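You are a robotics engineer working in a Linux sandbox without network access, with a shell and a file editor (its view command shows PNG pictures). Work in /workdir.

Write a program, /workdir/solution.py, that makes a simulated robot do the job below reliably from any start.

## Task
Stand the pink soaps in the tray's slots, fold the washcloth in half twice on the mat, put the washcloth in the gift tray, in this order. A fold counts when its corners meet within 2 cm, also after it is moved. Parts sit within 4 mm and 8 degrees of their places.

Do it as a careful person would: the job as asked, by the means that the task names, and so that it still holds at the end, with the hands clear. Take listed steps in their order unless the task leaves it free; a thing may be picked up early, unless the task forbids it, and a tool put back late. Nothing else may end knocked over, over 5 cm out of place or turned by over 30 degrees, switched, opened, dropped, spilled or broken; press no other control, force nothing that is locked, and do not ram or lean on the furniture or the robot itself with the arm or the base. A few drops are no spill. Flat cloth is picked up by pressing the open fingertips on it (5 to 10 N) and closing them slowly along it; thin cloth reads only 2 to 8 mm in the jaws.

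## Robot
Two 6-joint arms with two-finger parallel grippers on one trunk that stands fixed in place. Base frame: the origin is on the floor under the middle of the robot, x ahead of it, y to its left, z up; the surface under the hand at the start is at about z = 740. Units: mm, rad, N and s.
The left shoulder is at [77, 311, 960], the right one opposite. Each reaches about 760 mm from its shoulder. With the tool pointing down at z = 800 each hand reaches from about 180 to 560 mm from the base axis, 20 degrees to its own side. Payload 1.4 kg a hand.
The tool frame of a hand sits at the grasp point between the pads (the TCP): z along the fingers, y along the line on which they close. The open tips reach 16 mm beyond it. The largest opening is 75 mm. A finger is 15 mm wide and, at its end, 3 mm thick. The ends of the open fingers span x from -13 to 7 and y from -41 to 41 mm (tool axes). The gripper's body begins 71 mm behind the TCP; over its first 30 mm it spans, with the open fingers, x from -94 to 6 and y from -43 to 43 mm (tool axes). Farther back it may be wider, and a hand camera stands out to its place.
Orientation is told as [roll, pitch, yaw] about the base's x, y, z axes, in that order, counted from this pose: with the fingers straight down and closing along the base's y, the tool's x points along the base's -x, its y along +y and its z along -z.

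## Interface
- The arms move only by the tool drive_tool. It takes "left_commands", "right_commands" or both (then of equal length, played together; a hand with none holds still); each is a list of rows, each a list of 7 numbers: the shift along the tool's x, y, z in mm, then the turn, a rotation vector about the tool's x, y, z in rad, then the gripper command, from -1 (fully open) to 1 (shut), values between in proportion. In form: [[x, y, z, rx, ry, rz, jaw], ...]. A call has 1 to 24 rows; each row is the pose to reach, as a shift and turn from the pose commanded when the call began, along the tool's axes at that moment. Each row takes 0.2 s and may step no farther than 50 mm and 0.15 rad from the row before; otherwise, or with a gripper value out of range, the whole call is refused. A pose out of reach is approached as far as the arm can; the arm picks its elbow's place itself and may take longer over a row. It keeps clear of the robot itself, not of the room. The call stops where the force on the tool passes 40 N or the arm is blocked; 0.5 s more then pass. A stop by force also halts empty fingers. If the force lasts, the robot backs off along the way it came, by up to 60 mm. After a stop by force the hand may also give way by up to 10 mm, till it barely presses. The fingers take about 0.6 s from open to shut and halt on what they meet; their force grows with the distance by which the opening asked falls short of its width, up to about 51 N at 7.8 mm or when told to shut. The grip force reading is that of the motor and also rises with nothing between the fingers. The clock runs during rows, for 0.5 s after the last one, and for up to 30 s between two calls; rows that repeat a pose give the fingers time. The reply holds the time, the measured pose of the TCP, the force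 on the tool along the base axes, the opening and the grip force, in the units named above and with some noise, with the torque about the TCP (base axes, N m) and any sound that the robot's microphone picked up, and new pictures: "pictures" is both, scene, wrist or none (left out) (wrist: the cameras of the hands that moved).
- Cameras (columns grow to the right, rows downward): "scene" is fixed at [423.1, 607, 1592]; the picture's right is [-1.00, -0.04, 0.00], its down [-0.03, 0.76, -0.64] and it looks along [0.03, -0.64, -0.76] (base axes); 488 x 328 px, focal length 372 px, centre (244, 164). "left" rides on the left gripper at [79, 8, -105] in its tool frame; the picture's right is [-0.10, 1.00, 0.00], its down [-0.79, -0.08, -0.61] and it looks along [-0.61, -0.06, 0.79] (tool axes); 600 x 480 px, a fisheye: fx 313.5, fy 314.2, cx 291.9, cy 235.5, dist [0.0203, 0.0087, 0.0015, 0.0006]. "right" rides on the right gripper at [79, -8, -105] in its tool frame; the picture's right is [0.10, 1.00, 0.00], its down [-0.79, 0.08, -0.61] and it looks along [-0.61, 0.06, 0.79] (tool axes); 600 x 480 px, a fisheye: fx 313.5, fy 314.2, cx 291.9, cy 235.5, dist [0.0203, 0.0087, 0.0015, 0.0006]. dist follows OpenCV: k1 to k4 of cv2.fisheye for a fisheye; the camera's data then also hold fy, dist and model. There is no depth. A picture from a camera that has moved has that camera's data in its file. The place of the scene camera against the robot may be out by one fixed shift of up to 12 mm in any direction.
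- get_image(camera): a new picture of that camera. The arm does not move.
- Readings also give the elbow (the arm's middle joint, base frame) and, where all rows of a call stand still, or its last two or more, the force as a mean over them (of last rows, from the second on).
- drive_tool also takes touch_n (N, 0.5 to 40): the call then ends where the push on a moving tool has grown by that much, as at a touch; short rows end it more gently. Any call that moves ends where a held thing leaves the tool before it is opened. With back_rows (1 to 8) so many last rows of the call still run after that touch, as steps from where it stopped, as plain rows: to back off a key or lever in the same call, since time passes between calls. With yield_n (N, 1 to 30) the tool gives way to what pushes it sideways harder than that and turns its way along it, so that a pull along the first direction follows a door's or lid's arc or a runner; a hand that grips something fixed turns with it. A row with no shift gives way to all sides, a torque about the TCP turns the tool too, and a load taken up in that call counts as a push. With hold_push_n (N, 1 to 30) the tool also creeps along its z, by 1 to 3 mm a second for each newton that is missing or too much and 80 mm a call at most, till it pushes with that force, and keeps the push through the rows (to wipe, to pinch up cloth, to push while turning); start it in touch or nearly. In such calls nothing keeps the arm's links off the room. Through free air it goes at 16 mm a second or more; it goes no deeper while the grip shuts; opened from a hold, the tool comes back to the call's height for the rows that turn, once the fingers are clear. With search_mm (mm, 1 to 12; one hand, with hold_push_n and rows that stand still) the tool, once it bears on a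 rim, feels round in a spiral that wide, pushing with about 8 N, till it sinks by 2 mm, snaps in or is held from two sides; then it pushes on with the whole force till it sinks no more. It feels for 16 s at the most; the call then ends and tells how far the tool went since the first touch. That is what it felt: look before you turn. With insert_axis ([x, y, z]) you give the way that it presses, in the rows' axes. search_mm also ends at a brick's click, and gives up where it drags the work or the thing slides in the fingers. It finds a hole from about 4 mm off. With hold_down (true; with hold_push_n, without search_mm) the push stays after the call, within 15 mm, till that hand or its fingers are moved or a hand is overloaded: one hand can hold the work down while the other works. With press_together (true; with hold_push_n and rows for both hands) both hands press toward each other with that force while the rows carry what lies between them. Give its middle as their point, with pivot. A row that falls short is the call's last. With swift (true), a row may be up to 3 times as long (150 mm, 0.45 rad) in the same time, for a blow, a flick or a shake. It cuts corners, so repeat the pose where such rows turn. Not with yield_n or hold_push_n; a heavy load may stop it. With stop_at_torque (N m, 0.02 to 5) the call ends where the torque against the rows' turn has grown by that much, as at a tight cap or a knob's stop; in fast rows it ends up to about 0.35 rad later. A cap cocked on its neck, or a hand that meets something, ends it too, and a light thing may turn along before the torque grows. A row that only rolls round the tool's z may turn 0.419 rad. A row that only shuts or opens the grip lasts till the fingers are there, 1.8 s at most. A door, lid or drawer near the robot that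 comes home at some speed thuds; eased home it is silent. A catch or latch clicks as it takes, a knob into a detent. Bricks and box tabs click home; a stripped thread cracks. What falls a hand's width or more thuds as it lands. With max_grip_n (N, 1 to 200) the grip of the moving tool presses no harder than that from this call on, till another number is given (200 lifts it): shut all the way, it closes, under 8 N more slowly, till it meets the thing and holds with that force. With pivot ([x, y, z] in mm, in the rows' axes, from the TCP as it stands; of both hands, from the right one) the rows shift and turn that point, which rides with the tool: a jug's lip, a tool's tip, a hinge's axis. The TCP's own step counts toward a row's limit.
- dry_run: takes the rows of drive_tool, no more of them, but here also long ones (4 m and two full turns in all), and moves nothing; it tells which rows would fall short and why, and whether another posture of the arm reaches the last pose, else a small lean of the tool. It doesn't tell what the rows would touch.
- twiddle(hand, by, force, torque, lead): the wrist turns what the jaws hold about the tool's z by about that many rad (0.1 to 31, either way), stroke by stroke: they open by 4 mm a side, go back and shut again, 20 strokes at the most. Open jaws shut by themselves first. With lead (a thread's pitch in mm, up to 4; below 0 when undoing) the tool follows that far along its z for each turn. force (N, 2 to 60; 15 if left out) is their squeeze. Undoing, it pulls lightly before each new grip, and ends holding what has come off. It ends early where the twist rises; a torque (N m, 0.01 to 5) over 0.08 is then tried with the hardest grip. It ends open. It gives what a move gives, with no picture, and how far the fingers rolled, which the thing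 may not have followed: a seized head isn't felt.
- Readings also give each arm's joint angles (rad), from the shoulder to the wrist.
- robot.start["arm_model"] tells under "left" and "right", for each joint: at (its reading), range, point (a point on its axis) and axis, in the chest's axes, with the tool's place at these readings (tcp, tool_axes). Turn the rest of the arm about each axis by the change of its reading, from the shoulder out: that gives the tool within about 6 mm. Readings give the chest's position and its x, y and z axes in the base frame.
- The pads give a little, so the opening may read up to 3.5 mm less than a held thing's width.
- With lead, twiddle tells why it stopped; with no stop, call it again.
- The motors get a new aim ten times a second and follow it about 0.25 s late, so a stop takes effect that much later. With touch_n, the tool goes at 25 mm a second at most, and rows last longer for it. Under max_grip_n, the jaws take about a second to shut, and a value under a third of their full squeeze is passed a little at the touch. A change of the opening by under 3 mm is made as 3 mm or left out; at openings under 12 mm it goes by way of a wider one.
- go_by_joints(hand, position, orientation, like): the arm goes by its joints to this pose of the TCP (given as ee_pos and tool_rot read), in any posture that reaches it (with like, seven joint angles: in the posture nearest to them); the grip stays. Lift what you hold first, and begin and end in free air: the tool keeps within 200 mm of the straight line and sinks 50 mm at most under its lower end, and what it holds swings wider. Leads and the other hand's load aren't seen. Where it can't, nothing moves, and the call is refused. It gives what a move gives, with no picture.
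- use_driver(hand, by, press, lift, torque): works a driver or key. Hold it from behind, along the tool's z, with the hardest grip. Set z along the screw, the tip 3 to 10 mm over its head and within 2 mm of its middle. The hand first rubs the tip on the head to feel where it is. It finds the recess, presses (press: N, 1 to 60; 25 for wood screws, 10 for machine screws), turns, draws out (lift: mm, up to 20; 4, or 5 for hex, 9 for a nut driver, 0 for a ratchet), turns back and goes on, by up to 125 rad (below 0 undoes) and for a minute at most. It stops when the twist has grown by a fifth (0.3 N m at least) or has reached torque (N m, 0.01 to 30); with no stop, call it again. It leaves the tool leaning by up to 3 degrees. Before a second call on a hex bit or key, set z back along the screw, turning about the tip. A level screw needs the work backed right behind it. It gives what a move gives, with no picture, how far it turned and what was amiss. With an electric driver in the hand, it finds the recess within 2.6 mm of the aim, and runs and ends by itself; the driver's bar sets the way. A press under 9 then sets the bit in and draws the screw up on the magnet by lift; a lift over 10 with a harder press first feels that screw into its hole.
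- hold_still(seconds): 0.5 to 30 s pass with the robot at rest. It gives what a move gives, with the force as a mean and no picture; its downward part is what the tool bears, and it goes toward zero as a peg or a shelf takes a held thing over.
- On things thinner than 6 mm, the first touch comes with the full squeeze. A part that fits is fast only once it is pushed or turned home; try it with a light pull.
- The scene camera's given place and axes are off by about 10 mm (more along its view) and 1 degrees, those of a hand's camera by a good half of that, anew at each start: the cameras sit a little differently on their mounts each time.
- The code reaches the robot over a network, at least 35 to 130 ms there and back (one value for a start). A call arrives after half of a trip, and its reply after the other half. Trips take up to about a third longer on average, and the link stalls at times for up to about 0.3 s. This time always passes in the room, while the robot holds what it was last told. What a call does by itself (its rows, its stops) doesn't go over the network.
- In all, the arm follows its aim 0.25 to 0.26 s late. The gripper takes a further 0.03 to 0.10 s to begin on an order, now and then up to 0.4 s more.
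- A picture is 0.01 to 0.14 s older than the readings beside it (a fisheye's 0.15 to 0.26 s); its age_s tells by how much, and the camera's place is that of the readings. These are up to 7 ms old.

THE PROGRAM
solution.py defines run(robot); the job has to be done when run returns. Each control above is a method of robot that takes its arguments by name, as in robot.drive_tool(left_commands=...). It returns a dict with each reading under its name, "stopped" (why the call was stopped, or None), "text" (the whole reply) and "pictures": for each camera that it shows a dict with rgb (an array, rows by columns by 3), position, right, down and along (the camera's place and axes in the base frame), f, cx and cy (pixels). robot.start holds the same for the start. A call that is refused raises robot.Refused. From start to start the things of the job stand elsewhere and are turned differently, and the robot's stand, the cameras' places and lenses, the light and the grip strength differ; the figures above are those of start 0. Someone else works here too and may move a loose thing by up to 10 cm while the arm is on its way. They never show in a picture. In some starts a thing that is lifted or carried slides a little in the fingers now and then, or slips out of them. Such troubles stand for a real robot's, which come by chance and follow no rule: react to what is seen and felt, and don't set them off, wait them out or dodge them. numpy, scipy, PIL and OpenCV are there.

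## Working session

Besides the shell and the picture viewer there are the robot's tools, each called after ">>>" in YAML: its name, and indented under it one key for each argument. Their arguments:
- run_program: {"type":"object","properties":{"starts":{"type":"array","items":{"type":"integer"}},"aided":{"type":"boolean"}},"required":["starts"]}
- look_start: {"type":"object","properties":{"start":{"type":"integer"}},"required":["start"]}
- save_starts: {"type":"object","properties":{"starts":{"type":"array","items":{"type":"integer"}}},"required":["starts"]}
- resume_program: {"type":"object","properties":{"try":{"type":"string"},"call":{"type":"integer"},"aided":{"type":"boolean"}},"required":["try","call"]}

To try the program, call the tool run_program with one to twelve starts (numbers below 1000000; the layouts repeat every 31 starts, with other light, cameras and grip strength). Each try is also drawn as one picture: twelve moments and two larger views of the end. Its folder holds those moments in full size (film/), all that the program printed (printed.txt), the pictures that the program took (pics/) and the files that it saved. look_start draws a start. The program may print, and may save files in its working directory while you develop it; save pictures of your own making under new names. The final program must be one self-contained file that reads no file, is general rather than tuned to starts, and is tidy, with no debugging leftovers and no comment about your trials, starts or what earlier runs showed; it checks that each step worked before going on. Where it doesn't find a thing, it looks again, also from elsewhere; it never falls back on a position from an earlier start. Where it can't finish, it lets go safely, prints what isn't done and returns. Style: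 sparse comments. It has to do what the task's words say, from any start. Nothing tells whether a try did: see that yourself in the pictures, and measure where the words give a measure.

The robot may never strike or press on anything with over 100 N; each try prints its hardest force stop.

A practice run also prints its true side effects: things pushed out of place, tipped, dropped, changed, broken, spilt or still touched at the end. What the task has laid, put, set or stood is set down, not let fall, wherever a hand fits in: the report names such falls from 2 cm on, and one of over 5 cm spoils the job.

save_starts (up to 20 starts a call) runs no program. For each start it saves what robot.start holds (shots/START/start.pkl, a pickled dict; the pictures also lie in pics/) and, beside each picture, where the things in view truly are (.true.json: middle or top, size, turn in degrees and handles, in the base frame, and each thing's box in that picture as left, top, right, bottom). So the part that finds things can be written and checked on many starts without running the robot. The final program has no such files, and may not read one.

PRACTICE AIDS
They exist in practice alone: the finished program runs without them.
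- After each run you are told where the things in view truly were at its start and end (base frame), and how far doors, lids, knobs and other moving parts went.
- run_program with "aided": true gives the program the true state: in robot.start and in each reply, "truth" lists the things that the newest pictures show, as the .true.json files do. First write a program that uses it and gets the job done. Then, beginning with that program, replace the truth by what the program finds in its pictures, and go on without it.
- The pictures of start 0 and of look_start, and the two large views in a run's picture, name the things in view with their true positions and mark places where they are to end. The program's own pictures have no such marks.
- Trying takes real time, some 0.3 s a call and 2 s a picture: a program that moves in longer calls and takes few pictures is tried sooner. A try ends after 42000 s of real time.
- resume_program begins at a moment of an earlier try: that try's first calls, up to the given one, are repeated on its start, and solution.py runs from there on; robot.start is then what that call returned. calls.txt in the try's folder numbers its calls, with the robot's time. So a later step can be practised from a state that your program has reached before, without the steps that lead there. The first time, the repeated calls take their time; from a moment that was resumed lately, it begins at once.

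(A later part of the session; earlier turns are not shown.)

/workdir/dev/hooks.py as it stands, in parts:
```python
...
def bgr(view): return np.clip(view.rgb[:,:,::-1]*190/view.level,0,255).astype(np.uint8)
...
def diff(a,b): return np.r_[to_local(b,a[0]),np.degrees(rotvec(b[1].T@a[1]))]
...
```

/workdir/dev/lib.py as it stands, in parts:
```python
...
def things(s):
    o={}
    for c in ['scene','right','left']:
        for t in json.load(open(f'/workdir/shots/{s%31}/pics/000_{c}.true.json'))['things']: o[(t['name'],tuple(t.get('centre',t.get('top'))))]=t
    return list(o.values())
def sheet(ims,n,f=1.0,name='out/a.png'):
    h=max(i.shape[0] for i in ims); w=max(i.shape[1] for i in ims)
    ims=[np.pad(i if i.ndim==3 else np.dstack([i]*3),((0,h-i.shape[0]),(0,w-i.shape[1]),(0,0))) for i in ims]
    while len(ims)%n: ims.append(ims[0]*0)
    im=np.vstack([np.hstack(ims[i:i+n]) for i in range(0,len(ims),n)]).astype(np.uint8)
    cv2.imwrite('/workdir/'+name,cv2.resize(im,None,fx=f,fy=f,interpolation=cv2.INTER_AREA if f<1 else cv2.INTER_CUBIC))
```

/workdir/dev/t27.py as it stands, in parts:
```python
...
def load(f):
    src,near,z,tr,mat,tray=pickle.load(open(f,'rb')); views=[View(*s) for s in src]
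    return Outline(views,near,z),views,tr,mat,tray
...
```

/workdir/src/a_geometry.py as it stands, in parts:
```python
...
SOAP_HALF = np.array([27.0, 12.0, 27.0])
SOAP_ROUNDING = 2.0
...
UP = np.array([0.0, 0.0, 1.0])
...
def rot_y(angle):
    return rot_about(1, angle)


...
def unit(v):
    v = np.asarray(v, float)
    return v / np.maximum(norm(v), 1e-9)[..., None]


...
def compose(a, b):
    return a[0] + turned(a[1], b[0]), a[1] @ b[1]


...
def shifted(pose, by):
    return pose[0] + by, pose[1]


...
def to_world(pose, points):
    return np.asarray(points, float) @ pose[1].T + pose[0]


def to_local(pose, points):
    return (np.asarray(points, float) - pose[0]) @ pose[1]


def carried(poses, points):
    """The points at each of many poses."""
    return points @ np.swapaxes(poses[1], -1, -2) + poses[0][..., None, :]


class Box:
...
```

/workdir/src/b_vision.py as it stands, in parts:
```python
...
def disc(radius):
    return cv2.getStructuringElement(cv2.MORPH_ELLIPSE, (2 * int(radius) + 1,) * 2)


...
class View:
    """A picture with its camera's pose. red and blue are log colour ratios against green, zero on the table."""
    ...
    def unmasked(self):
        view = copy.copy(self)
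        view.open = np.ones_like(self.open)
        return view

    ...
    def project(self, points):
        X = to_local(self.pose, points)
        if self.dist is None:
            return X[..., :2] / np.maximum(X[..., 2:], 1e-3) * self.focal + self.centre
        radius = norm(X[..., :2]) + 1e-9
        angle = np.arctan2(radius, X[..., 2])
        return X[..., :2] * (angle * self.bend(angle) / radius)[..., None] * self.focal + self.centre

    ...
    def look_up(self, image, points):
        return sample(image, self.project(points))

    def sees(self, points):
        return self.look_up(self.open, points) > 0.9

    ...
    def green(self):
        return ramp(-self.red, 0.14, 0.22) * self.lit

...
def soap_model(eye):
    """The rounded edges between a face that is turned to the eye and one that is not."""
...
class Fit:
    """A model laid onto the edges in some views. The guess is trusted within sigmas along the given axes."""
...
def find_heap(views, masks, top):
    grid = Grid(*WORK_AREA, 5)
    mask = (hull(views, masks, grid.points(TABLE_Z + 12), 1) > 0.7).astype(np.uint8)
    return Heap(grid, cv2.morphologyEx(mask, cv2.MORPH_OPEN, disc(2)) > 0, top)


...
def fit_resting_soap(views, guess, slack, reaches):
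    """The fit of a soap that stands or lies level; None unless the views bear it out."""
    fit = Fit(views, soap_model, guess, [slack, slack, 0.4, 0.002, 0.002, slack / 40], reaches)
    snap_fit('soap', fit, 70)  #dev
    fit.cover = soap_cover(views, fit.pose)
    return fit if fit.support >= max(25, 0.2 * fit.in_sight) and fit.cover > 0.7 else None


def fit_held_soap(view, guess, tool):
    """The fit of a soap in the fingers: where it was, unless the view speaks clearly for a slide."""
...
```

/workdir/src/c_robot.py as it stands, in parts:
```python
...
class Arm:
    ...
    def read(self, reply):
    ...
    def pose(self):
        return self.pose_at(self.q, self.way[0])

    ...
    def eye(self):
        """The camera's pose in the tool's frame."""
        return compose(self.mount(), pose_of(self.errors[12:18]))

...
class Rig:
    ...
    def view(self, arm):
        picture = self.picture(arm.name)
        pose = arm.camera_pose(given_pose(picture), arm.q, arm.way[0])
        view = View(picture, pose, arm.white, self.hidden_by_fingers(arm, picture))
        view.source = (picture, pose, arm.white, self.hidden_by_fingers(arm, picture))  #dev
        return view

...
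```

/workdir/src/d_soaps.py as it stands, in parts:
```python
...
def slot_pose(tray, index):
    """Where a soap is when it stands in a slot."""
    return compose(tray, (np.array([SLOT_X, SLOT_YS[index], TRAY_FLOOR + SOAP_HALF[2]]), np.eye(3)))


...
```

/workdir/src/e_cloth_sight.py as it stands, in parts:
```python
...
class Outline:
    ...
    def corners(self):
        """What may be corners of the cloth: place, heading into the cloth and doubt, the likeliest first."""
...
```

```bash
cd /workdir && cat dev/lib.py; ls runs/039_start5 | head -40; cat dev/t22.py dev/t21.py
```

```text
import glob,pickle,json,time,os,sys
for _f in sorted(glob.glob('/workdir/src/*.py')): exec(compile(open(_f).read(),_f,'exec'))
exec(compile(open('/workdir/dev/hooks.py').read(),'hooks','exec'))
np.set_printoptions(precision=2,suppress=True,linewidth=220)
def things(s):
    o={}
    for c in ['scene','right','left']:
        for t in json.load(open(f'/workdir/shots/{s%31}/pics/000_{c}.true.json'))['things']: o[(t['name'],tuple(t.get('centre',t.get('top'))))]=t
    return list(o.values())
def sheet(ims,n,f=1.0,name='out/a.png'):
    h=max(i.shape[0] for i in ims); w=max(i.shape[1] for i in ims)
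    ims=[np.pad(i if i.ndim==3 else np.dstack([i]*3),((0,h-i.shape[0]),(0,w-i.shape[1]),(0,0))) for i in ims]
    while len(ims)%n: ims.append(ims[0]*0)
    im=np.vstack([np.hstack(ims[i:i+n]) for i in range(0,len(ims),n)]).astype(np.uint8)
    cv2.imwrite('/workdir/'+name,cv2.resize(im,None,fx=f,fy=f,interpolation=cv2.INTER_AREA if f<1 else cv2.INTER_CUBIC))
calls.txt
d024_outline.jpg
d026_outline.jpg
d028_outline.jpg
d030_outline.jpg
d032_outline.jpg
d035_outline.jpg
film
film.png
k001_tour_left.pkl
k002_tour_right.pkl
k003_tray.pkl
k004_stock.pkl
k005_hover.pkl
k006_over.pkl
k007_hover.pkl
k008_over.pkl
k009_hover.pkl
k010_over.pkl
k011_hover.pkl
k012_over.pkl
k013_hover.pkl
k014_over.pkl
k015_hover.pkl
k016_tray.pkl
k017_stock.pkl
k018_hover.pkl
k019_over.pkl
k020_hover.pkl
k021_over.pkl
k022_tray.pkl
k023_cloth.pkl
k025_cloth.pkl
k027_cloth.pkl
k029_cloth.pkl
k031_cloth.pkl
k033_tray.pkl
k034_cloth.pkl
log.txt
pics
exec(open('/workdir/dev/lib.py').read())
ims=[]
H=sorted(glob.glob('runs/032_start0/k0*_hover.pkl'))[:7]; C=sorted(glob.glob('runs/032_start0/k0*_closed.pkl'))[:7]; O=sorted(glob.glob('runs/032_start0/k0*_over.pkl'))[:7]
for h,c,o in zip(H,C,O):
    d=pickle.load(open(h,'rb')); v=View(*d[0][0]); g=(at_height(d[1][0],769 if abs(d[1][0][2]-769)<0.01 else 767),rot_z(heading(d[1][1][:,0])))
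    f=fit_resting_soap([v],g,4,(14,9,6,4,3,3)); print('hover',diff(f.pose,g),f.support,f.in_sight); ims+=show_fit(f,2,110)
    d=pickle.load(open(c,'rb')); v=View(*d[0][0][:3]); arm=d[1]; ih=compose(inverse(arm),f.pose); ih=(ih[0]*[1,0,1],d[2][1])
    for tag,(v,arm) in (('closed',(v,arm)),('over',(lambda e:(View(*e[0][0][:3]),e[1]))(pickle.load(open(o,'rb'))))):
        g=compose(arm,ih)
        for sig in ([2,0.7,2,0.005,0.01,0.005],[6,0.7,6,0.005,0.15,0.005]):
            k=Fit([v],soap_model,g,sig,(12,7,4,3,3),arm[1]); print('   ',tag,diff(k.pose,g),k.support,k.in_sight,end='')
            if tag=='over' and sig[0]==2: ims+=show_fit(k,2,110)
        print()
sheet(ims[0::2]+ims[1::2],7,0.6)
exec(open('/workdir/dev/lib.py').read())
ims=[]
for f in sorted(glob.glob('runs/032_start0/k0*_over.pkl'))[:6]:
    d=pickle.load(open(f,'rb')); v=View(*d[0][0]); c=np.int32(v.project(compose(d[1],d[2])[0])); 
    ims.append(cv2.resize(np.pad(bgr(v),((110,110),(0,0),(0,0)))[c[1]:c[1]+220,c[0]-50:c[0]+50],None,fx=3,fy=3,interpolation=cv2.INTER_CUBIC))
for f in sorted(glob.glob('runs/032_start0/k0*_hover.pkl'))[:6]:
    d=pickle.load(open(f,'rb')); v=View(*d[0][0]); c=np.int32(v.project(d[1][0])); 
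    ims.append(cv2.resize(np.pad(bgr(v),((110,110),(0,0),(0,0)))[c[1]+20:c[1]+200,c[0]-50:c[0]+50],None,fx=3,fy=3,interpolation=cv2.INTER_CUBIC))
sheet(ims,6,1.0)
```

View /workdir/runs/039_start5/film.png

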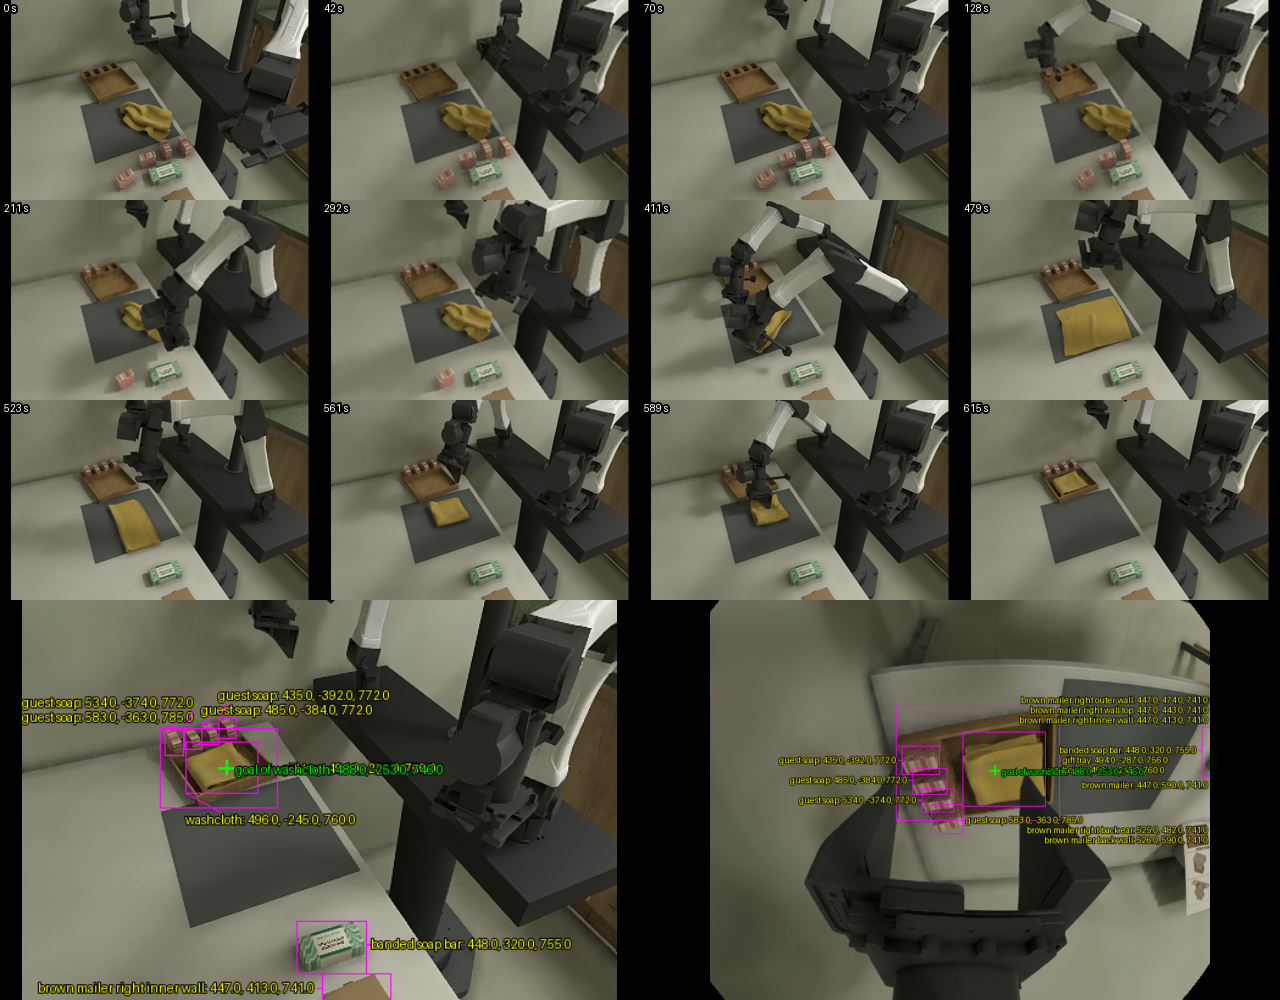

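```bash
cd /workdir && cat > dev/t31.py <<'EOF'
exec(open('/workdir/dev/lib.py').read())
ims=[]
for f in sys.argv[1:]:
    d=pickle.load(open(f,'rb')); v=View(*d[0][0]); g=compose(d[1],d[2]); c=np.int32(v.project(g[0]))
    fit=fit_held_soap(v,g,d[1])
    still=Fit([v.unmasked()], soap_model, g, [0.7, 0.5, 0.7, 0.003, 0.004, 0.003], (6, 4, 3, 3), d[1][1])
    raw=cv2.resize(np.pad(bgr(v),((110,110),(0,0),(0,0)))[c[1]+30:c[1]+190,c[0]-60:c[0]+60],None,fx=3,fy=3,interpolation=cv2.INTER_CUBIC)
    out=[raw]
    for p,col in ((g,(255,0,0)),(fit.pose,(0,255,0))):
        im=raw.copy(); P=Box(p,SOAP_HALF).corners(); px=(v.project(P)-[c[0]-60,c[1]-80])*3+1
        for i,j in itertools.combinations(range(8),2):
            if bin(i^j).count('1')==1: cv2.line(im,tuple(np.int32(px[i])),tuple(np.int32(px[j])),col,1,cv2.LINE_AA)
        out.append(im)
    ims.append(np.vstack([out[0],out[2]]) if len(sys.argv)>4 else np.hstack(out))
sheet(ims,len(ims) if len(sys.argv)>4 else 1,1.0)
EOF
ls runs/039_start1/*over* runs/039_start3/*over* | head -8; python3 dev/t31.py runs/039_start5/k006_over.pkl runs/039_start1/k008_over.pkl
```

```text
runs/039_start1/k005_hover.pkl
runs/039_start1/k006_over.pkl
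runs/039_start1/k007_hover.pkl
runs/039_start1/k008_over.pkl
runs/039_start3/k005_hover.pkl
runs/039_start3/k006_over.pkl
runs/039_start3/k007_hover.pkl
runs/039_start3/k010_hover.pkl
held [-1.24  0.21 -0.28 -0.11 -0.01 -0.32] 104 SLID [ 2.05  0.38 -4.99 -0.13 11.06 -0.24] 155
held [-1.15  0.97  0.    0.09 -0.02 -0.05] 57 SLID [  1.93   0.58 -10.04   0.16   6.22  -0.06] 129
```

View /workdir/out/a.png

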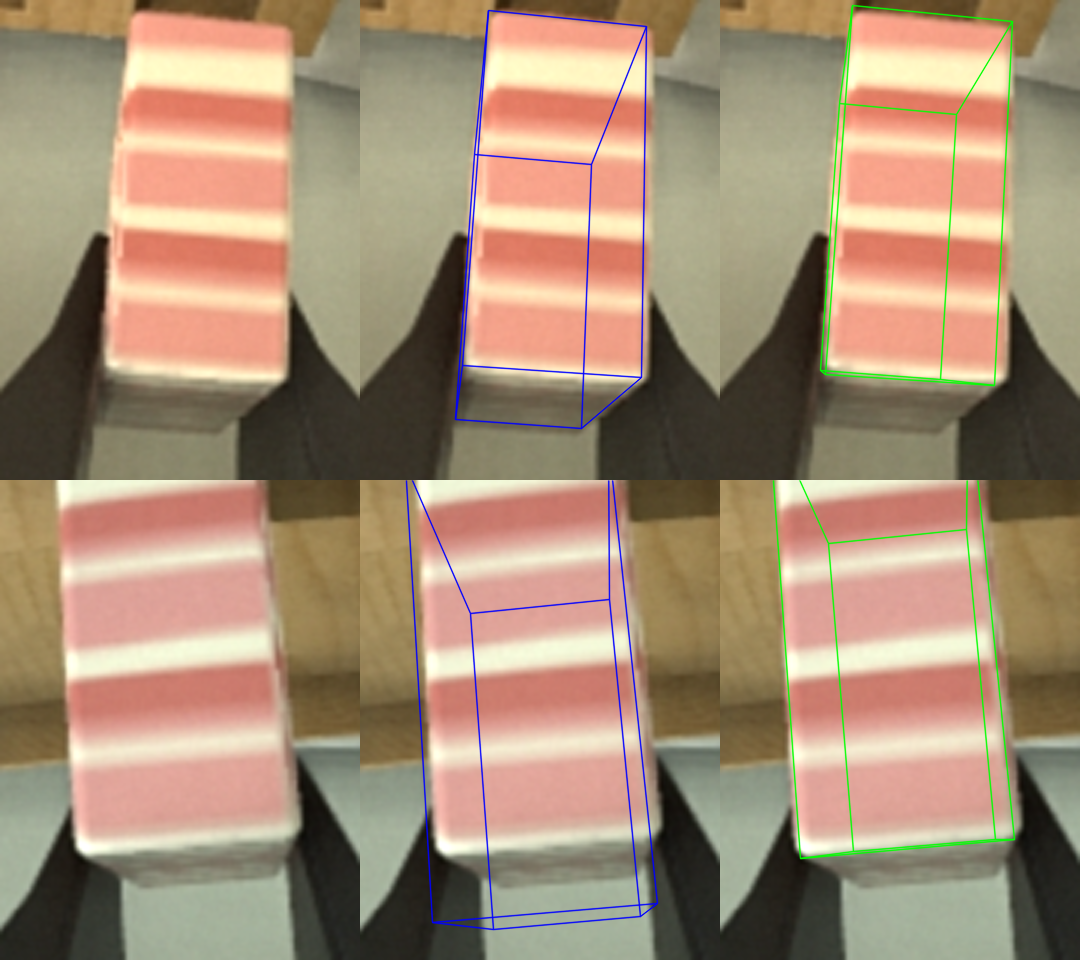

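```bash
cd /workdir && ls runs/039_start3 | sed -n 1,30p | tr '\n' ' '; cat > dev/t32.py <<'EOF'
exec(open('/workdir/dev/lib.py').read())
d=pickle.load(open(sys.argv[1],'rb')); views=[View(*s) for s in d[0]]
h=find_heap(views, [cv2.morphologyEx(view.green(), cv2.MORPH_CLOSE, disc(12)) for view in views], 772)
print(h.mask.sum(), h.grid.xy[h.mask].min(0) if h.mask.any() else '', h.grid.xy[h.mask].max(0) if h.mask.any() else '')
print([t for t in things(3) if 'banded' in t['name']])
ims=[]
for v in views[4:8]:
    im=bgr(v); g=cv2.morphologyEx(v.green(), cv2.MORPH_CLOSE, disc(12))
    cv2.drawContours(im,cv2.findContours((g>0.5).astype(np.uint8),cv2.RETR_LIST,cv2.CHAIN_APPROX_NONE)[0],-1,(255,0,0),1)
    ims.append(im)
d=pickle.load(open(sys.argv[2],'rb')); ims.append(bgr(View(*d[0][0])))
sheet(ims,3,0.7)
EOF
python3 dev/t32.py runs/039_start3/k009_stock.pkl runs/039_start3/k016_hover.pkl
```

```text
calls.txt film film.png k001_tour_left.pkl k002_tour_right.pkl k003_tray.pkl k004_stock.pkl k005_hover.pkl k006_over.pkl k007_hover.pkl k008_tray.pkl k009_stock.pkl k010_hover.pkl k011_over.pkl k012_hover.pkl k013_over.pkl k014_hover.pkl k015_over.pkl k016_hover.pkl k017_tray.pkl k018_stock.pkl k019_hover.pkl k020_tray.pkl k021_stock.pkl k022_hover.pkl k023_tray.pkl k024_stock.pkl k025_hover.pkl k026_tray.pkl k027_stock.pkl 0  
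[{'name': 'banded soap bar', 'centre': [448.0, 270.0, 755.0], 'size': [105.0, 51.0, 30.0], 'yaw': -4.0, 'tilt': 0, 'foot_top_z': [740.0, 770.0], 'box': [159, 201, 201, 256]}]
```

View /workdir/out/a.png

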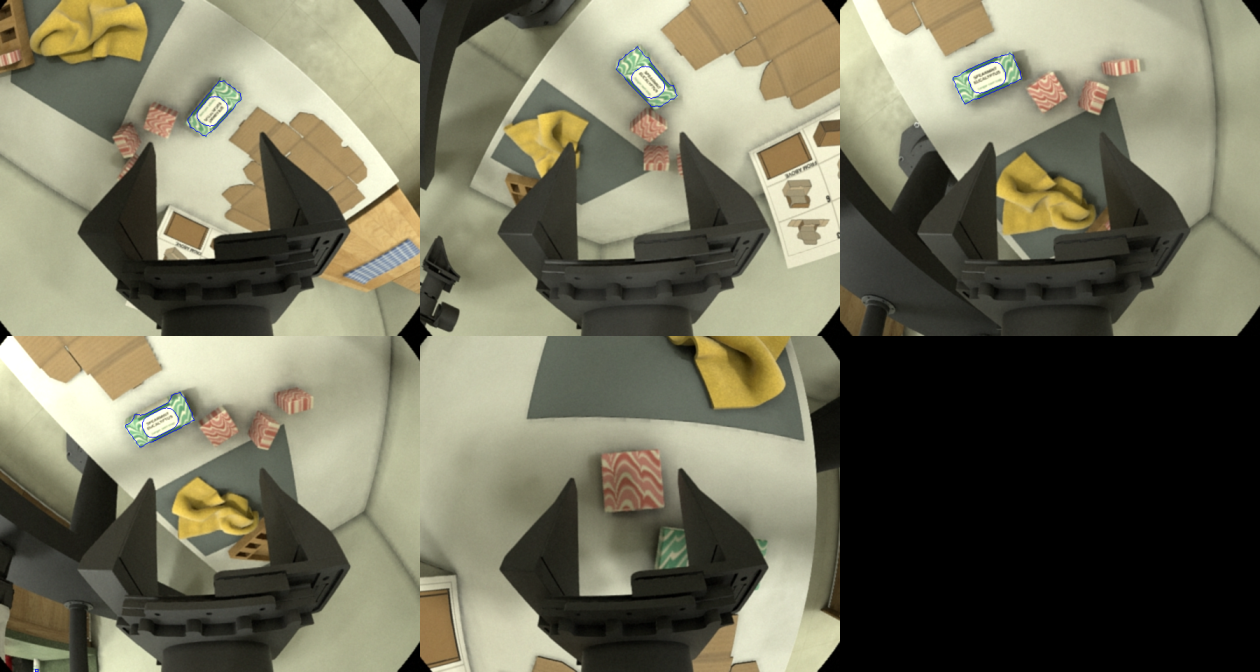

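```bash
cd /workdir && cat > dev/t33.py <<'EOF'
exec(open('/workdir/dev/lib.py').read())
import re
note=lambda *a:None
def creased(eye):
    edges=soap_model(eye)
    for b in (-1,1):
        middle=np.array([b,0,1])*(SOAP_HALF-SOAP_ROUNDING)
        if b*(eye-middle)[0]>0 and (eye-middle)[2]>0:
            d=np.array([0,1.,0]); out=unit(np.cross(d,eye-middle)); out*=np.sign(out[0]*b)
            span=np.arange(-9,9.1,0.75)[:,None]
            edges.append((middle+SOAP_ROUNDING*unit([b,0,1])+span*d,0*span+d,0*span+out,is_soap_end))
    return edges
for run in sys.argv[1:]:
    L=[l for l in open(run+'/log.txt') if re.search(r'\] (held|seated|stood|PLACE)',l)]
    res=[]
    for l in L:
        if 'held' in l: res.append([l,None])
        elif res and 'PLACE' not in l: res[-1][1]=l
    for f,(h,s) in zip(sorted(glob.glob(run+'/k*_over.pkl')),res):
        d=pickle.load(open(f,'rb')); v=View(*d[0][0]).unmasked(); g=compose(d[1],d[2]); tool=d[1]
        nums=lambda t:[np.array(x.split(),float) for x in re.findall(r'\[([-\d. e]+)\]',t)]
        used=nums(h)[1 if 'SLID' in h else 0]
        true=used[2]-nums(s)[0][2] if s else np.nan
        still=Fit([v], soap_model, g, [0.7, 0.5, 0.7, 0.003, 0.004, 0.003], (6, 4, 3, 3), tool[1])
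        sl=[Fit([v], soap_model, shifted(g, tool[1][:, 0] * along - drop * UP), [2, 0.5, 2, 0.003, 0.004, 0.003], (14, 8, 5, 3, 3), tool[1]) for along, drop in ((0, 0), (-5, 0), (5, 0), (0, 7), (0, 14))]
        b=max(sl,key=lambda f:f.support)
        print(f[5:20],f[-13:-9],'lean %2.0f'%np.degrees(np.arccos(-tool[1][2,2])),'contact z %5.1f'%true,'still',diff(still.pose,g)[:3].round(1),still.support,'slid',diff(b.pose,g)[:3].round(1),b.support,'*'*(b.support>1.15*still.support+6))
EOF
python3 dev/t33.py runs/033_start4 runs/033_start12 runs/033_start7 runs/039_start* 2>&1 | cut -c1-150
```

```text
033_start4/k006 k006 lean 36 contact z   3.1 still [-1.6 -0.7  2.4] 129 slid [-2.4 -0.9  3. ] 151 
033_start4/k008 k008 lean 36 contact z   3.1 still [-0.9 -0.8  2.7] 138 slid [-1.6 -0.9  3.3] 138 
033_start4/k010 k010 lean 51 contact z   4.5 still [-1.1 -1.3  2.8] 161 slid [-1.5 -1.3  3. ] 157 
033_start4/k012 k012 lean 49 contact z  -0.2 still [ 0.5 -0.8  0.3] 119 slid [ 0.6 -1.5  0.6] 141 
033_start4/k014 k014 lean 36 contact z   0.2 still [-0.9 -0.8 -0. ] 80 slid [-1.9 -0.9 -7.9] 136 *
033_start12/k00 k006 lean 49 contact z  -1.5 still [ 0.1  0.2 -3.1] 117 slid [ 0.2  0.2 -3.2] 115 
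033_start12/k00 k008 lean  1 contact z  -6.1 still [ 0.1  0.1 -0.8] 88 slid [ 2.   0.1 -7.1] 115 *
033_start12/k01 k010 lean 20 contact z   1.1 still [0.2 0.1 0.2] 89 slid [ 0.7  0.1 -0.5] 97 
033_start12/k01 k012 lean  0 contact z  -1.8 still [-1.6  0.4 -2. ] 156 slid [-1.5  0.4 -2.3] 157 
033_start12/k01 k014 lean 10 contact z  -0.4 still [-0.3  0.1 -0.3] 106 slid [-0.2  0.1 -0.5] 112 
033_start12/k01 k019 lean 14 contact z  -5.7 still [-1.3 -0.1 -2.5] 112 slid [-0.3 -0.2 -4.4] 115 
033_start12/k02 k021 lean 14 contact z  -2.5 still [-0.5 -0.7 -1.5] 99 slid [ 0.9 -0.7 -3.9] 103 
033_start7/k006 k006 lean 29 contact z   0.0 still [-1.4  0.6  1.1] 115 slid [-1.6  0.6  1.4] 116 
033_start7/k008 k008 lean 20 contact z  -6.3 still [-0.3 -1.1 -2.3] 181 slid [-0.3 -1.  -2.4] 183 
033_start7/k010 k010 lean 35 contact z  -5.5 still [-0.2 -1.8 -3.9] 168 slid [-0.2 -1.7 -4. ] 176 
033_start7/k015 k015 lean 44 contact z   0.8 still [-0.8 -1.1  0.3] 104 slid [-1.5 -1.1  0.2] 110 
033_start7/k017 k017 lean 14 contact z  -4.3 still [-0.3  0.1 -1.8] 87 slid [-2.   0.2 -3. ] 114 *
039_start1/k006 k006 lean 40 contact z   2.5 still [ 0.6 -1.1  1.4] 142 slid [ 0.6 -1.4  1.5] 138 
039_start1/k008 k008 lean 48 contact z   nan still [-1.1  1.   0. ] 57 slid [-1.6  1.1 -6.5] 111 *
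039_start2/k006 k006 lean 34 contact z   2.5 still [-1.6  0.3  1. ] 103 slid [-2.6  0.1  1.7] 106 
039_start2/k008 k008 lean 34 contact z   2.6 still [-0.9 -0.   0.8] 114 slid [-1.6 -0.1  1.3] 113 
039_start2/k010 k010 lean 15 contact z   0.8 still [-0.3 -1.5  0.8] 108 slid [-0.5 -1.5  1. ] 108 
039_start2/k012 k012 lean 15 contact z   0.4 still [0.1 0.3 0.1] 97 slid [ 0.9  0.4 -1.2] 106 
039_start2/k014 k014 lean  0 contact z  -0.5 still [0.8 1.  0.4] 111 slid [ 3.3 -0.1 -6. ] 101 
039_start2/k016 k016 lean 30 contact z   2.3 still [-1.  -0.7  0.4] 98 slid [-1.4 -0.8  0.8] 98 
039_start3/k006 k006 lean 29 contact z   1.5 still [-1.5  0.1  1.7] 98 slid [-2.7  0.   2.9] 107 
039_start3/k011 k011 lean 24 contact z  -0.5 still [ 1.5  0.  -1.2] 189 slid [ 1.5  0.1 -1.2] 191 
039_start3/k013 k013 lean  0 contact z  -2.5 still [ 0.5 -0.2 -2. ] 138 slid [ 0.8 -0.2 -2.6] 140 
039_start3/k015 k015 lean 49 contact z -12.0 still [-0.8 -0.5  0. ] 55 slid [-2.9 -0.2 -8.5] 114 *
039_start5/k006 k006 lean 40 contact z -10.2 still [-1.2  0.2 -0.3] 104 slid [-3.7  0.1  1.3] 129 *
039_start5/k008 k008 lean  5 contact z  -6.0 still [-1.2 -0.5 -0.1] 70 slid [-0.9 -0.8 -1.2] 89 *
039_start5/k010 k010 lean 20 contact z  -0.3 still [-0.1  0.2 -0.1] 133 slid [-0.1  0.2 -0.1] 134 
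039_start5/k012 k012 lean  5 contact z  -6.8 still [-2.2 -0.5 -0.2] 64 slid [-2.7 -0.4  1.5] 72 
039_start5/k014 k014 lean  1 contact z  -5.6 still [-0.3  1.  -2.8] 93 slid [-0.6  2.8 -7.4] 146 *
039_start5/k019 k019 lean 10 contact z   1.3 still [-1.6  0.7  1.4] 113 slid [-1.8  0.8  1.8] 121 
039_start5/k021 k021 lean  0 contact z  -0.1 still [-0.6 -1.1 -0.5] 153 slid [-0.6 -1.3 -0.3] 155 
```

```bash
cd /workdir && cat > dev/t34.py <<'EOF'
exec(open('/workdir/dev/lib.py').read())
import re
note=lambda *a:None
def soap_pattern(view, soap):
    faces=[]
    for axis, sign in itertools.product(range(3), (-1, 1)):
        spans=[[sign*h] if i==axis else np.arange(2-h,h-1.9,1.5) for i,h in enumerate(SOAP_HALF)]
        points=np.array(list(itertools.product(*spans)))
        faces.append(np.c_[points, np.tile(sign*np.eye(3)[axis],(len(points),1))])
    faces=np.vstack(faces)
    faces=faces[(unit(to_local(soap,view.pose[0])-faces[:,:3])*faces[:,3:]).sum(1)>0.35]
    faces=faces[view.sees(to_world(soap,faces[None,:,:3]))[0]]
    return faces, view.look_up(view.red,to_world(soap,faces[None,:,:3]))[0]
def track(view,pattern,guess,tool,turns):
    faces,shades=pattern
    keep=(unit(to_local(guess,view.pose[0])-faces[:,:3])*faces[:,3:]).sum(1)>0.3
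    points,shades=faces[keep,:3],shades[keep]
    best=np.zeros(4)
    red=cv2.GaussianBlur(view.red,(0,0),0.8)
    for steps in ([np.arange(-12,13,1.5),[0],np.arange(-12,19,1.5),[0]],[np.arange(-1.5,1.6,.5),[-1,0,1],np.arange(-1.5,1.6,.5),turns],[np.arange(-.5,.6,.25),[-.5,0,.5],np.arange(-.75,.8,.25),np.array(turns)/3]):
        moves=best+np.array(list(itertools.product(*steps)))
        poses=guess[0]+moves[:,:3]@tool[1].T, tool[1]@rot_y(moves[:,3])@tool[1].T@guess[1]
        seen=view.look_up(red,carried(poses,points))
        m=(unit(seen-seen.mean(1,keepdims=True))@unit(shades-shades.mean()))
        k=m.argmax(); best=moves[k]
    return (poses[0][k],poses[1][k]),m[k],len(points)
for run in sys.argv[1:]:
    L=[l for l in open(run+'/log.txt') if re.search(r'\] (held|seated|stood|PLACE)',l)]
    res=[]
    for l in L:
        if 'held' in l: res.append([l,None])
        elif res and 'PLACE' not in l: res[-1][1]=l
    H=sorted(glob.glob(run+'/k*_hover.pkl'))
    for f,(h,s) in zip(sorted(glob.glob(run+'/k*_over.pkl')),res):
        hv=pickle.load(open([x for x in H if x<f][-1],'rb')); v0=View(*hv[0][0]); f0=fit_resting_soap([v0],hv[1],4,(14,9,6,4,3,3))
        d=pickle.load(open(f,'rb')); v=View(*d[0][0]).unmasked(); g=compose(d[1],d[2]); tool=d[1]
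        nums=lambda t:[np.array(x.split(),float) for x in re.findall(r'\[([-\d. e]+)\]',t)]
        used=nums(h)[1 if 'SLID' in h else 0]
        true=used[2]-nums(s)[0][2] if s else np.nan
        pat=soap_pattern(v0,f0.pose); t=time.time()
        p,m,n=track(v,pat,g,tool,[0]); t=time.time()-t; p2,m2,_=track(v,pat,g,tool,[-0.06,-0.03,0,0.03,0.06])
        still=Fit([v], soap_model, p, [0.7, 0.5, 0.7, 0.003, 0.004, 0.003], (4, 3, 3), tool[1])
        print(f[5:16],f[-13:-9],'%2.0f'%np.degrees(np.arccos(-tool[1][2,2])),'z %5.1f'%true,'track',diff(p,g)[:3].round(1),'%.2f'%m,n,'rot',diff(p2,g)[[0,2,3,4]].round(1),'%.2f'%m2,'edge',diff(still.pose,g)[:3].round(1),still.support,'%.1fs'%t)
EOF
python3 dev/t34.py runs/033_start4 runs/033_start12 runs/033_start7 runs/039_start* 2>&1 | cut -c1-170
```

```text
033_start4/ k006 36 z   3.1 track [-1.1 -1.   2. ] 0.99 538 rot [-1.1  2.   0.   0. ] 0.99 edge [-2.2 -0.9  2.9] 147 0.0s
033_start4/ k008 36 z   3.1 track [ 0.5 -1.5  1.9] 0.98 476 rot [0.8 1.5 0.  0.6] 0.98 edge [-1.2 -0.9  3. ] 137 0.0s
033_start4/ k010 51 z   4.5 track [-2.4 -1.   0.7] 0.99 437 rot [-2.8  1.3  0.  -1.1] 0.99 edge [-2.9 -1.4  2.6] 161 0.0s
033_start4/ k012 49 z  -0.2 track [ 1.  -0.2 -1.4] 0.89 1156 rot [ 1.  -1.4  0.   0. ] 0.89 edge [ 0.6 -0.9  0.3] 113 0.0s
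033_start4/ k014 36 z   0.2 track [ 0.2  0.  -9.9] 0.99 476 rot [ 0.2 -9.9  0.   0. ] 0.99 edge [-1.  -0.8 -8.8] 135 0.0s
033_start12 k006 49 z  -1.5 track [-1.2  0.   0.1] 0.99 365 rot [-1.7  0.7 -0.  -1.1] 0.99 edge [-2.  -0.   0.1] 60 0.0s
033_start12 k008  1 z  -6.1 track [-2.3 -0.  -2.2] 0.99 476 rot [-2.  -2.2  0.  -0.6] 0.99 edge [-0.5  0.1 -4.6] 92 0.0s
033_start12 k010 20 z   1.1 track [-0.1  0.5  1. ] 0.91 952 rot [-0.1  1.   0.   0. ] 0.91 edge [-0.1  0.1  0.6] 87 0.0s
033_start12 k012  0 z  -1.8 track [-2.2  0.  -1. ] 1.00 476 rot [-5.   1.2  0.   2.3] 1.00 edge [-1.6  0.4 -1.9] 157 0.0s
033_start12 k014 10 z  -0.4 track [ 0.3  0.5 -0.2] 0.96 770 rot [ 0.3 -0.2  0.   0. ] 0.96 edge [-0.2  0.1 -0.5] 106 0.0s
033_start12 k019 14 z  -5.7 track [-0.7 -0.  -5.1] 0.86 952 rot [-0.7 -4.3 -0.  -2.3] 0.96 edge [-0.2 -0.2 -4.5] 114 0.0s
033_start12 k021 14 z  -2.5 track [ 0.1 -0.  -2.3] 0.92 952 rot [ 0.  -2.1  0.  -0.6] 0.93 edge [ 0.2 -0.7 -2.7] 98 0.0s
033_start7/ k006 29 z   0.0 track [-1.5  0.   1.1] 0.77 625 rot [-1.5  1.1  0.   0. ] 0.77 edge [-1.7  0.6  1.4] 114 0.0s
033_start7/ k008 20 z  -6.3 track [-0.5 -0.6 -2.6] 0.96 1632 rot [-0.5 -2.6  0.   0. ] 0.96 edge [-0.3 -1.1 -2.3] 181 0.1s
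033_start7/ k010 35 z  -5.5 track [ 0.  -1.9 -4.7] 0.97 1156 rot [ 0.  -3.8  2.3 -0. ] 0.98 edge [-0.2 -1.8 -3.9] 174 0.0s
033_start7/ k015 44 z   0.8 track [-1.8 -0.5  2.8] 0.99 476 rot [ 0.2  0.9 -0.   2.9] 0.99 edge [-0.6 -1.4  3.4] 96 0.0s
033_start7/ k017 14 z  -4.3 track [-2.9  0.5 -3.6] 0.87 952 rot [-2.6 -3.   0.  -2.3] 0.97 edge [-2.1  0.2 -2.9] 113 0.0s
039_start1/ k006 40 z   2.5 track [0.5 0.3 1.2] 0.99 1156 rot [ 0.5  1.1 -1.1  0. ] 0.99 edge [ 0.6 -1.2  1.5] 142 0.0s
039_start1/ k008 48 z   nan track [-1.9  1.  -6.5] 1.00 262 rot [-2.7 -4.3 -0.  -4. ] 1.00 edge [-1.6  1.1 -6.5] 111 0.0s
039_start2/ k006 34 z   2.5 track [-2.2  0.5  0.9] 0.90 476 rot [-1.   0.2 -0.   0.6] 0.90 edge [-2.4  0.2  1.6] 106 0.0s
039_start2/ k008 34 z   2.6 track [-1.3 -0.5  1.5] 0.99 476 rot [-1.3  1.5  0.   0. ] 0.99 edge [-1.7 -0.1  1.4] 112 0.0s
039_start2/ k010 15 z   0.8 track [-1.7 -0.5  1.4] 0.88 952 rot [-2.   1.5  0.   0.6] 0.88 edge [-1.  -1.5  1.9] 105 0.0s
039_start2/ k012 15 z   0.4 track [-0.1 -0.5  0.5] 0.95 952 rot [-0.1  0.5  0.   0. ] 0.95 edge [-0.1  0.3  0.4] 101 0.0s
039_start2/ k014  0 z  -0.5 track [ 2.5  1.  -1.3] 0.99 476 rot [ 0.5  0.7 -0.   1.1] 0.99 edge [ 1.3  0.9 -0.8] 107 0.0s
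039_start2/ k016 30 z   2.3 track [-2.1 -1.5  1.1] 0.84 712 rot [-2.1  1.1  0.   0. ] 0.84 edge [-1.8 -0.9  1.1] 98 0.0s
039_start3/ k006 29 z   1.5 track [-1.8  1.5  2.2] 0.86 882 rot [-2.   2.  -0.   0.6] 0.86 edge [-2.6  0.1  2.8] 107 0.0s
039_start3/ k011 24 z  -0.5 track [ 1.  -1.9 -0.1] 0.93 1632 rot [ 1.  -0.1 -0.6  0. ] 0.93 edge [ 1.5 -0.2 -1.1] 188 0.1s
039_start3/ k013  0 z  -2.5 track [-2.  -0.   0.3] 1.00 476 rot [-4.2  2.3  0.   1.7] 1.00 edge [ 0.3 -0.2 -1.8] 139 0.0s
039_start3/ k015 49 z -12.0 track [-6.5 -0.  -7.2] 0.98 476 rot [-4.2 -9.5  0.   3.4] 0.98 edge [-5.  -0.1 -7.4] 87 0.0s
039_start5/ k006 40 z -10.2 track [-3.6  0.5  1.6] 0.99 476 rot [-2.6  0.4  0.   1.7] 0.99 edge [-3.9  0.   1.5] 127 0.0s
039_start5/ k008  5 z  -6.0 track [-3.8  0.  -3.4] 0.98 476 rot [-1.7 -5.1 -0.  -2.3] 0.98 edge [-2.  -0.7 -4.2] 79 0.0s
039_start5/ k010 20 z  -0.3 track [-0.2  0.   0.5] 0.85 952 rot [-0.2  0.5  0.   0. ] 0.85 edge [-0.3  0.2  0.2] 132 0.0s
039_start5/ k012  5 z  -6.8 track [-4.4  0.  -4.1] 0.98 476 rot [-2.1 -6.3  0.  -2.3] 0.98 edge [-2.5 -0.4 -3.7] 45 0.0s
039_start5/ k014  1 z  -5.6 track [ 0.  1. -6.] 0.98 997 rot [ 0.  -5.8  1.7 -0. ] 0.99 edge [-0.6  2.5 -6.8] 140 0.0s
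039_start5/ k019 10 z   1.3 track [-1.4  0.5  0.5] 0.96 798 rot [-1.4  0.5  0.   0. ] 0.96 edge [-1.8  0.8  1.6] 121 0.0s
039_start5/ k021  0 z  -0.1 track [-0.5 -2.2  1.8] 0.97 1133 rot [-0.5  1.8  1.1  0. ] 0.97 edge [-0.4 -1.6  0.4] 137 0.0s
```

```bash
cd /workdir && sed -i 's/np.arange(2-h,h-1.9,1.5)/np.arange(-2-h,h+2.1,1.0)/; s/view.look_up(view.red,to_world/view.look_up(pk(view),to_world/; s/red=cv2.GaussianBlur(view.red,(0,0),0.8)/red=cv2.GaussianBlur(pk(view),(0,0),0.8)/; s/^def soap_pattern/def pk(v): return np.maximum(v.red+0.8*v.blue,0)*v.lit\ndef soap_pattern/' dev/t34.py && python3 dev/t34.py runs/033_start4 runs/033_start12 runs/033_start7 runs/039_start[135] 2>&1 | cut -c1-170
```

```text
033_start4/ k006 36 z   3.1 track [-1.1 -0.5  2. ] 0.98 2004 rot [-1.1  2.   0.   0. ] 0.98 edge [-2.2 -0.9  2.9] 147 0.1s
033_start4/ k008 36 z   3.1 track [ 0.8 -1.   1.5] 0.96 1785 rot [ 0.4  2.1  0.  -0.6] 0.96 edge [-1.  -0.8  2.9] 137 0.1s
033_start4/ k010 51 z   4.5 track [-2.4 -1.   0.7] 0.99 1486 rot [-2.   0.4  0.   0.6] 0.99 edge [-2.9 -1.4  2.6] 161 0.1s
033_start4/ k012 49 z  -0.2 track [ 1.  -0.2 -1.4] 0.88 3481 rot [ 1.  -1.2  1.1 -0. ] 0.89 edge [ 0.6 -0.9  0.3] 113 0.1s
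033_start4/ k014 36 z   0.2 track [ 0.2 -0.5 -9.9] 0.98 1743 rot [ 0.2 -9.9  0.   0. ] 0.98 edge [-1.  -0.8 -8.7] 135 0.1s
033_start12 k006 49 z  -1.5 track [-2.3 -0.   0.3] 0.85 1262 rot [-3.8  2.5  0.  -4. ] 0.85 edge [-2.5 -0.1  0.3] 62 0.0s
033_start12 k008  1 z  -6.1 track [-1.5 -0.  -3.2] 0.88 1711 rot [ 0.2 -4.5  0.  -1.7] 0.88 edge [ 0.9  0.1 -5.6] 95 0.1s
033_start12 k010 20 z   1.1 track [-0.1 -0.   1. ] 0.91 3386 rot [-0.1  1.   0.   0. ] 0.91 edge [-0.1  0.1  0.6] 87 0.1s
033_start12 k012  0 z  -1.8 track [-2.2  0.5 -1. ] 0.97 1711 rot [-2.2 -1.   0.   0. ] 0.97 edge [-1.7  0.4 -1.9] 157 0.1s
033_start12 k014 10 z  -0.4 track [0. 0. 0.] 0.94 2747 rot [0. 0. 0. 0.] 0.94 edge [-0.3  0.1 -0.3] 106 0.1s
033_start12 k019 14 z  -5.7 track [-1.  -0.  -4.9] 0.86 3422 rot [-0.4 -4.5  0.  -2.9] 0.94 edge [-0.4 -0.2 -4.2] 111 0.1s
033_start12 k021 14 z  -2.5 track [-0.2 -0.5 -2.1] 0.92 3386 rot [-0.3 -1.9  0.  -0.6] 0.92 edge [ 0.  -0.7 -2.5] 100 0.1s
033_start7/ k006 29 z   0.0 track [-1.9  0.5  1.2] 0.84 2276 rot [-1.7  1.  -0.   0.6] 0.84 edge [-1.8  0.6  1.5] 114 0.1s
033_start7/ k008 20 z  -6.3 track [-0.5 -0.6 -2.9] 0.97 5192 rot [-0.5 -2.9  0.   0. ] 0.97 edge [-0.3 -1.  -2.3] 181 0.2s
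033_start7/ k010 35 z  -5.5 track [ 0.  -1.9 -4.7] 0.97 3481 rot [ 0.  -3.8  2.3 -0. ] 0.98 edge [-0.2 -1.8 -3.9] 174 0.1s
033_start7/ k015 44 z   0.8 track [-0.7 -1.5  2.5] 0.98 1711 rot [-1.9  3.4  0.  -1.1] 0.98 edge [-0.2 -1.4  3.3] 97 0.1s
033_start7/ k017 14 z  -4.3 track [-2.9  0.5 -3.6] 0.87 3422 rot [-2.2 -3.4  0.  -2.3] 0.94 edge [-2.1  0.2 -2.9] 113 0.1s
039_start1/ k006 40 z   2.5 track [0.5 0.1 1.1] 0.94 3481 rot [ 0.5  0.4 -1.7  0. ] 0.94 edge [ 0.7 -1.2  1.5] 140 0.1s
039_start1/ k008 48 z   nan track [-0.9  1.  -6.8] 0.99 938 rot [-0.8 -7.2  0.   0.6] 0.99 edge [-1.4  1.1 -6.7] 111 0.0s
039_start3/ k006 29 z   1.5 track [-2.6 -0.5  2.6] 0.79 3070 rot [-2.8  2.5 -0.   0.6] 0.79 edge [-2.9  0.   3.1] 105 0.1s
039_start3/ k011 24 z  -0.5 track [ 1.5 -1.7  0. ] 0.95 5192 rot [1.5 0.  0.  0. ] 0.95 edge [ 1.5 -0.1 -1.1] 189 0.2s
039_start3/ k013  0 z  -2.5 track [-2.  -0.   0.3] 0.98 1711 rot [-2.   0.3  0.   0. ] 0.98 edge [ 0.3 -0.2 -1.8] 139 0.1s
039_start3/ k015 49 z -12.0 track [-7.1  0.  -7.1] 0.98 1711 rot [-6.5 -7.6  0.   0.6] 0.98 edge [-5.3 -0.1 -7.2] 86 0.1s
039_start5/ k006 40 z -10.2 track [-4.1 -0.   1.8] 0.98 1711 rot [-3.8  1.4  0.   0.6] 0.98 edge [-4.2 -0.   1.6] 125 0.1s
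039_start5/ k008  5 z  -6.0 track [-3.2  0.  -4.7] 0.85 1711 rot [-1.8 -5.9 -0.  -1.7] 0.85 edge [-2.4 -0.3 -4.3] 76 0.1s
039_start5/ k010 20 z  -0.3 track [-0.5 -0.   0.6] 0.86 3422 rot [-0.4  0.4 -0.   0.6] 0.86 edge [-0.4  0.1  0.3] 133 0.1s
039_start5/ k012  5 z  -6.8 track [-3.5 -1.  -5.7] 0.87 1711 rot [-1.9 -7.1  0.  -1.7] 0.88 edge [-3.1 -0.5 -5.7] 65 0.1s
039_start5/ k014  1 z  -5.6 track [ 0.   1.2 -6.8] 0.95 3303 rot [-0.  -6.5  1.7 -0. ] 0.95 edge [-0.6  2.6 -7. ] 145 0.1s
039_start5/ k019 10 z   1.3 track [-1.7  0.5  0.7] 0.94 2832 rot [-1.1  0.3 -0.  -0.6] 0.94 edge [-1.8  0.8  1.7] 121 0.1s
039_start5/ k021  0 z  -0.1 track [-0.5 -1.  -0.7] 0.94 3658 rot [-0.5 -0.7  0.   0. ] 0.94 edge [-0.7 -1.1 -0.7] 148 0.1s
```

```bash
cd /workdir && cat > dev/t35.py <<'EOF'
exec(open('/workdir/dev/lib.py').read())
note=lambda *a:None
for f in sys.argv[1:]:
    d=pickle.load(open(f,'rb')); views=[View(*s) for s in d[0][1:]]; tray=d[1]; out=[]
    for i in range(4):
        s=slot_pose(tray,i)
        fits=[Fit(views,soap_model,shifted(s,k*UP),[1.5,1,3,0.01,0.05,0.01],(5,4,3,3),tray[1]) for k in (0,7,14)]
        b=max(fits,key=lambda f:f.support); out.append('%s %d/%d'%(diff(b.pose,s)[[0,1,2,4]].round(1),b.support,fits[0].support))
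    print(f[5:21],*out)
EOF
python3 dev/t35.py runs/039_start5/k022_tray.pkl runs/039_start5/k033_tray.pkl $(for r in 039_start2 033_start4 033_start12 033_start7 039_start3; do ls runs/$r/k*tray.pkl | tail -2; done)
```

```text
039_start5/k022_ [-0.5  0.1  3.8 -5.6] 332/332 [ 0.4  0.1  3.2 -5.8] 359/359 [-0.7 -1.1  2.4 -7.3] 256/256 [-3.2 -1.1  4.1 -8.4] 203/203
039_start5/k033_ [-0.3  0.1  1.2  1.9] 256/249 [ 1.   0.5  0.8 -0.3] 347/345 [ 0.1 -0.6 -0.  -2.4] 329/329 [ -4.1  -0.7  13.2 -11.7] 420/409
039_start2/k017_ [ 3.2  0.9 -0.4 -8.3] 329/329 [ 2.5  1.2 -3.6 -5.4] 267/267 [ 0.3  0.5 17.1 -1. ] 170/162 [-0.1 -2.   4.  -2. ] 219/219
039_start2/k028_ [ 0.5 -0.2  2.  -7.6] 294/293 [ 0.7 -0.4  1.4 -8. ] 313/306 [ 0.2 -1.1  3.3 -7.5] 249/247 [ 0.8 -0.6  1.  -7.3] 346/346
033_start4/k003_ [0. 0. 0. 0.] 0/0 [0. 0. 0. 0.] 0/0 [0. 0. 0. 0.] 0/0 [-3.  -0.  -2.7 -4.1] 14/14
033_start4/k015_ [ 0.6  1.   1.8 -4.4] 344/341 [-1.2 -1.3  1.3 -1.5] 303/303 [ 0.6 -0.2 -1.5 -4.4] 366/364 [-0.2  0.4  0.3 -4.1] 284/273
033_start12/k016 [-0.8  0.  -4.1  0.4] 9/9 [ 1.4 -2.   0.5 -6.3] 282/272 [ 0.4 -1.1  1.2 -7.6] 390/388 [ 1.1  0.4  0.9 -7.2] 329/328
033_start12/k022 [ 0.4 -1.7  0.2 -5.3] 290/290 [ 2.4 -1.9 -0.6 -5.8] 297/279 [ 2.   0.  -1.7 -6.1] 343/343 [ 2.9  1.9 -1.9 -5.6] 292/292
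033_start7/k012_ [ 2.1 -1.6 -2.  -6.7] 335/329 [ 0.9 -0.5 -0.3 -3.4] 300/298 [ 0.3  0.4 -0.3 -5.7] 273/273 [1.5 0.  2.6 1.2] 24/24
033_start7/k018_ [ 2.2 -0.9 -1.2 -8. ] 291/290 [ 0.6  0.   0.8 -4.2] 298/295 [ 0.4  0.4  0.9 -5.9] 286/284 [ 0.8  0.8  1.2 -1.9] 276/268
039_start3/k050_ [ 0.5 -0.9 -0.4  1.1] 337/337 [ 1.5  0.9 -0.6  1.9] 252/252 [1.7 1.3 2.3 1.6] 245/245 [-0.4 -0.  -0.9 -0.4] 5/5
039_start3/k053_ [ 1.3 -0.5  0.3 -4. ] 356/356 [ 1.3 -0.8 -0.1 -2.7] 292/281 [ 1.   1.2  0.9 -2. ] 321/315 [0. 0. 0. 0.] 0/0
```

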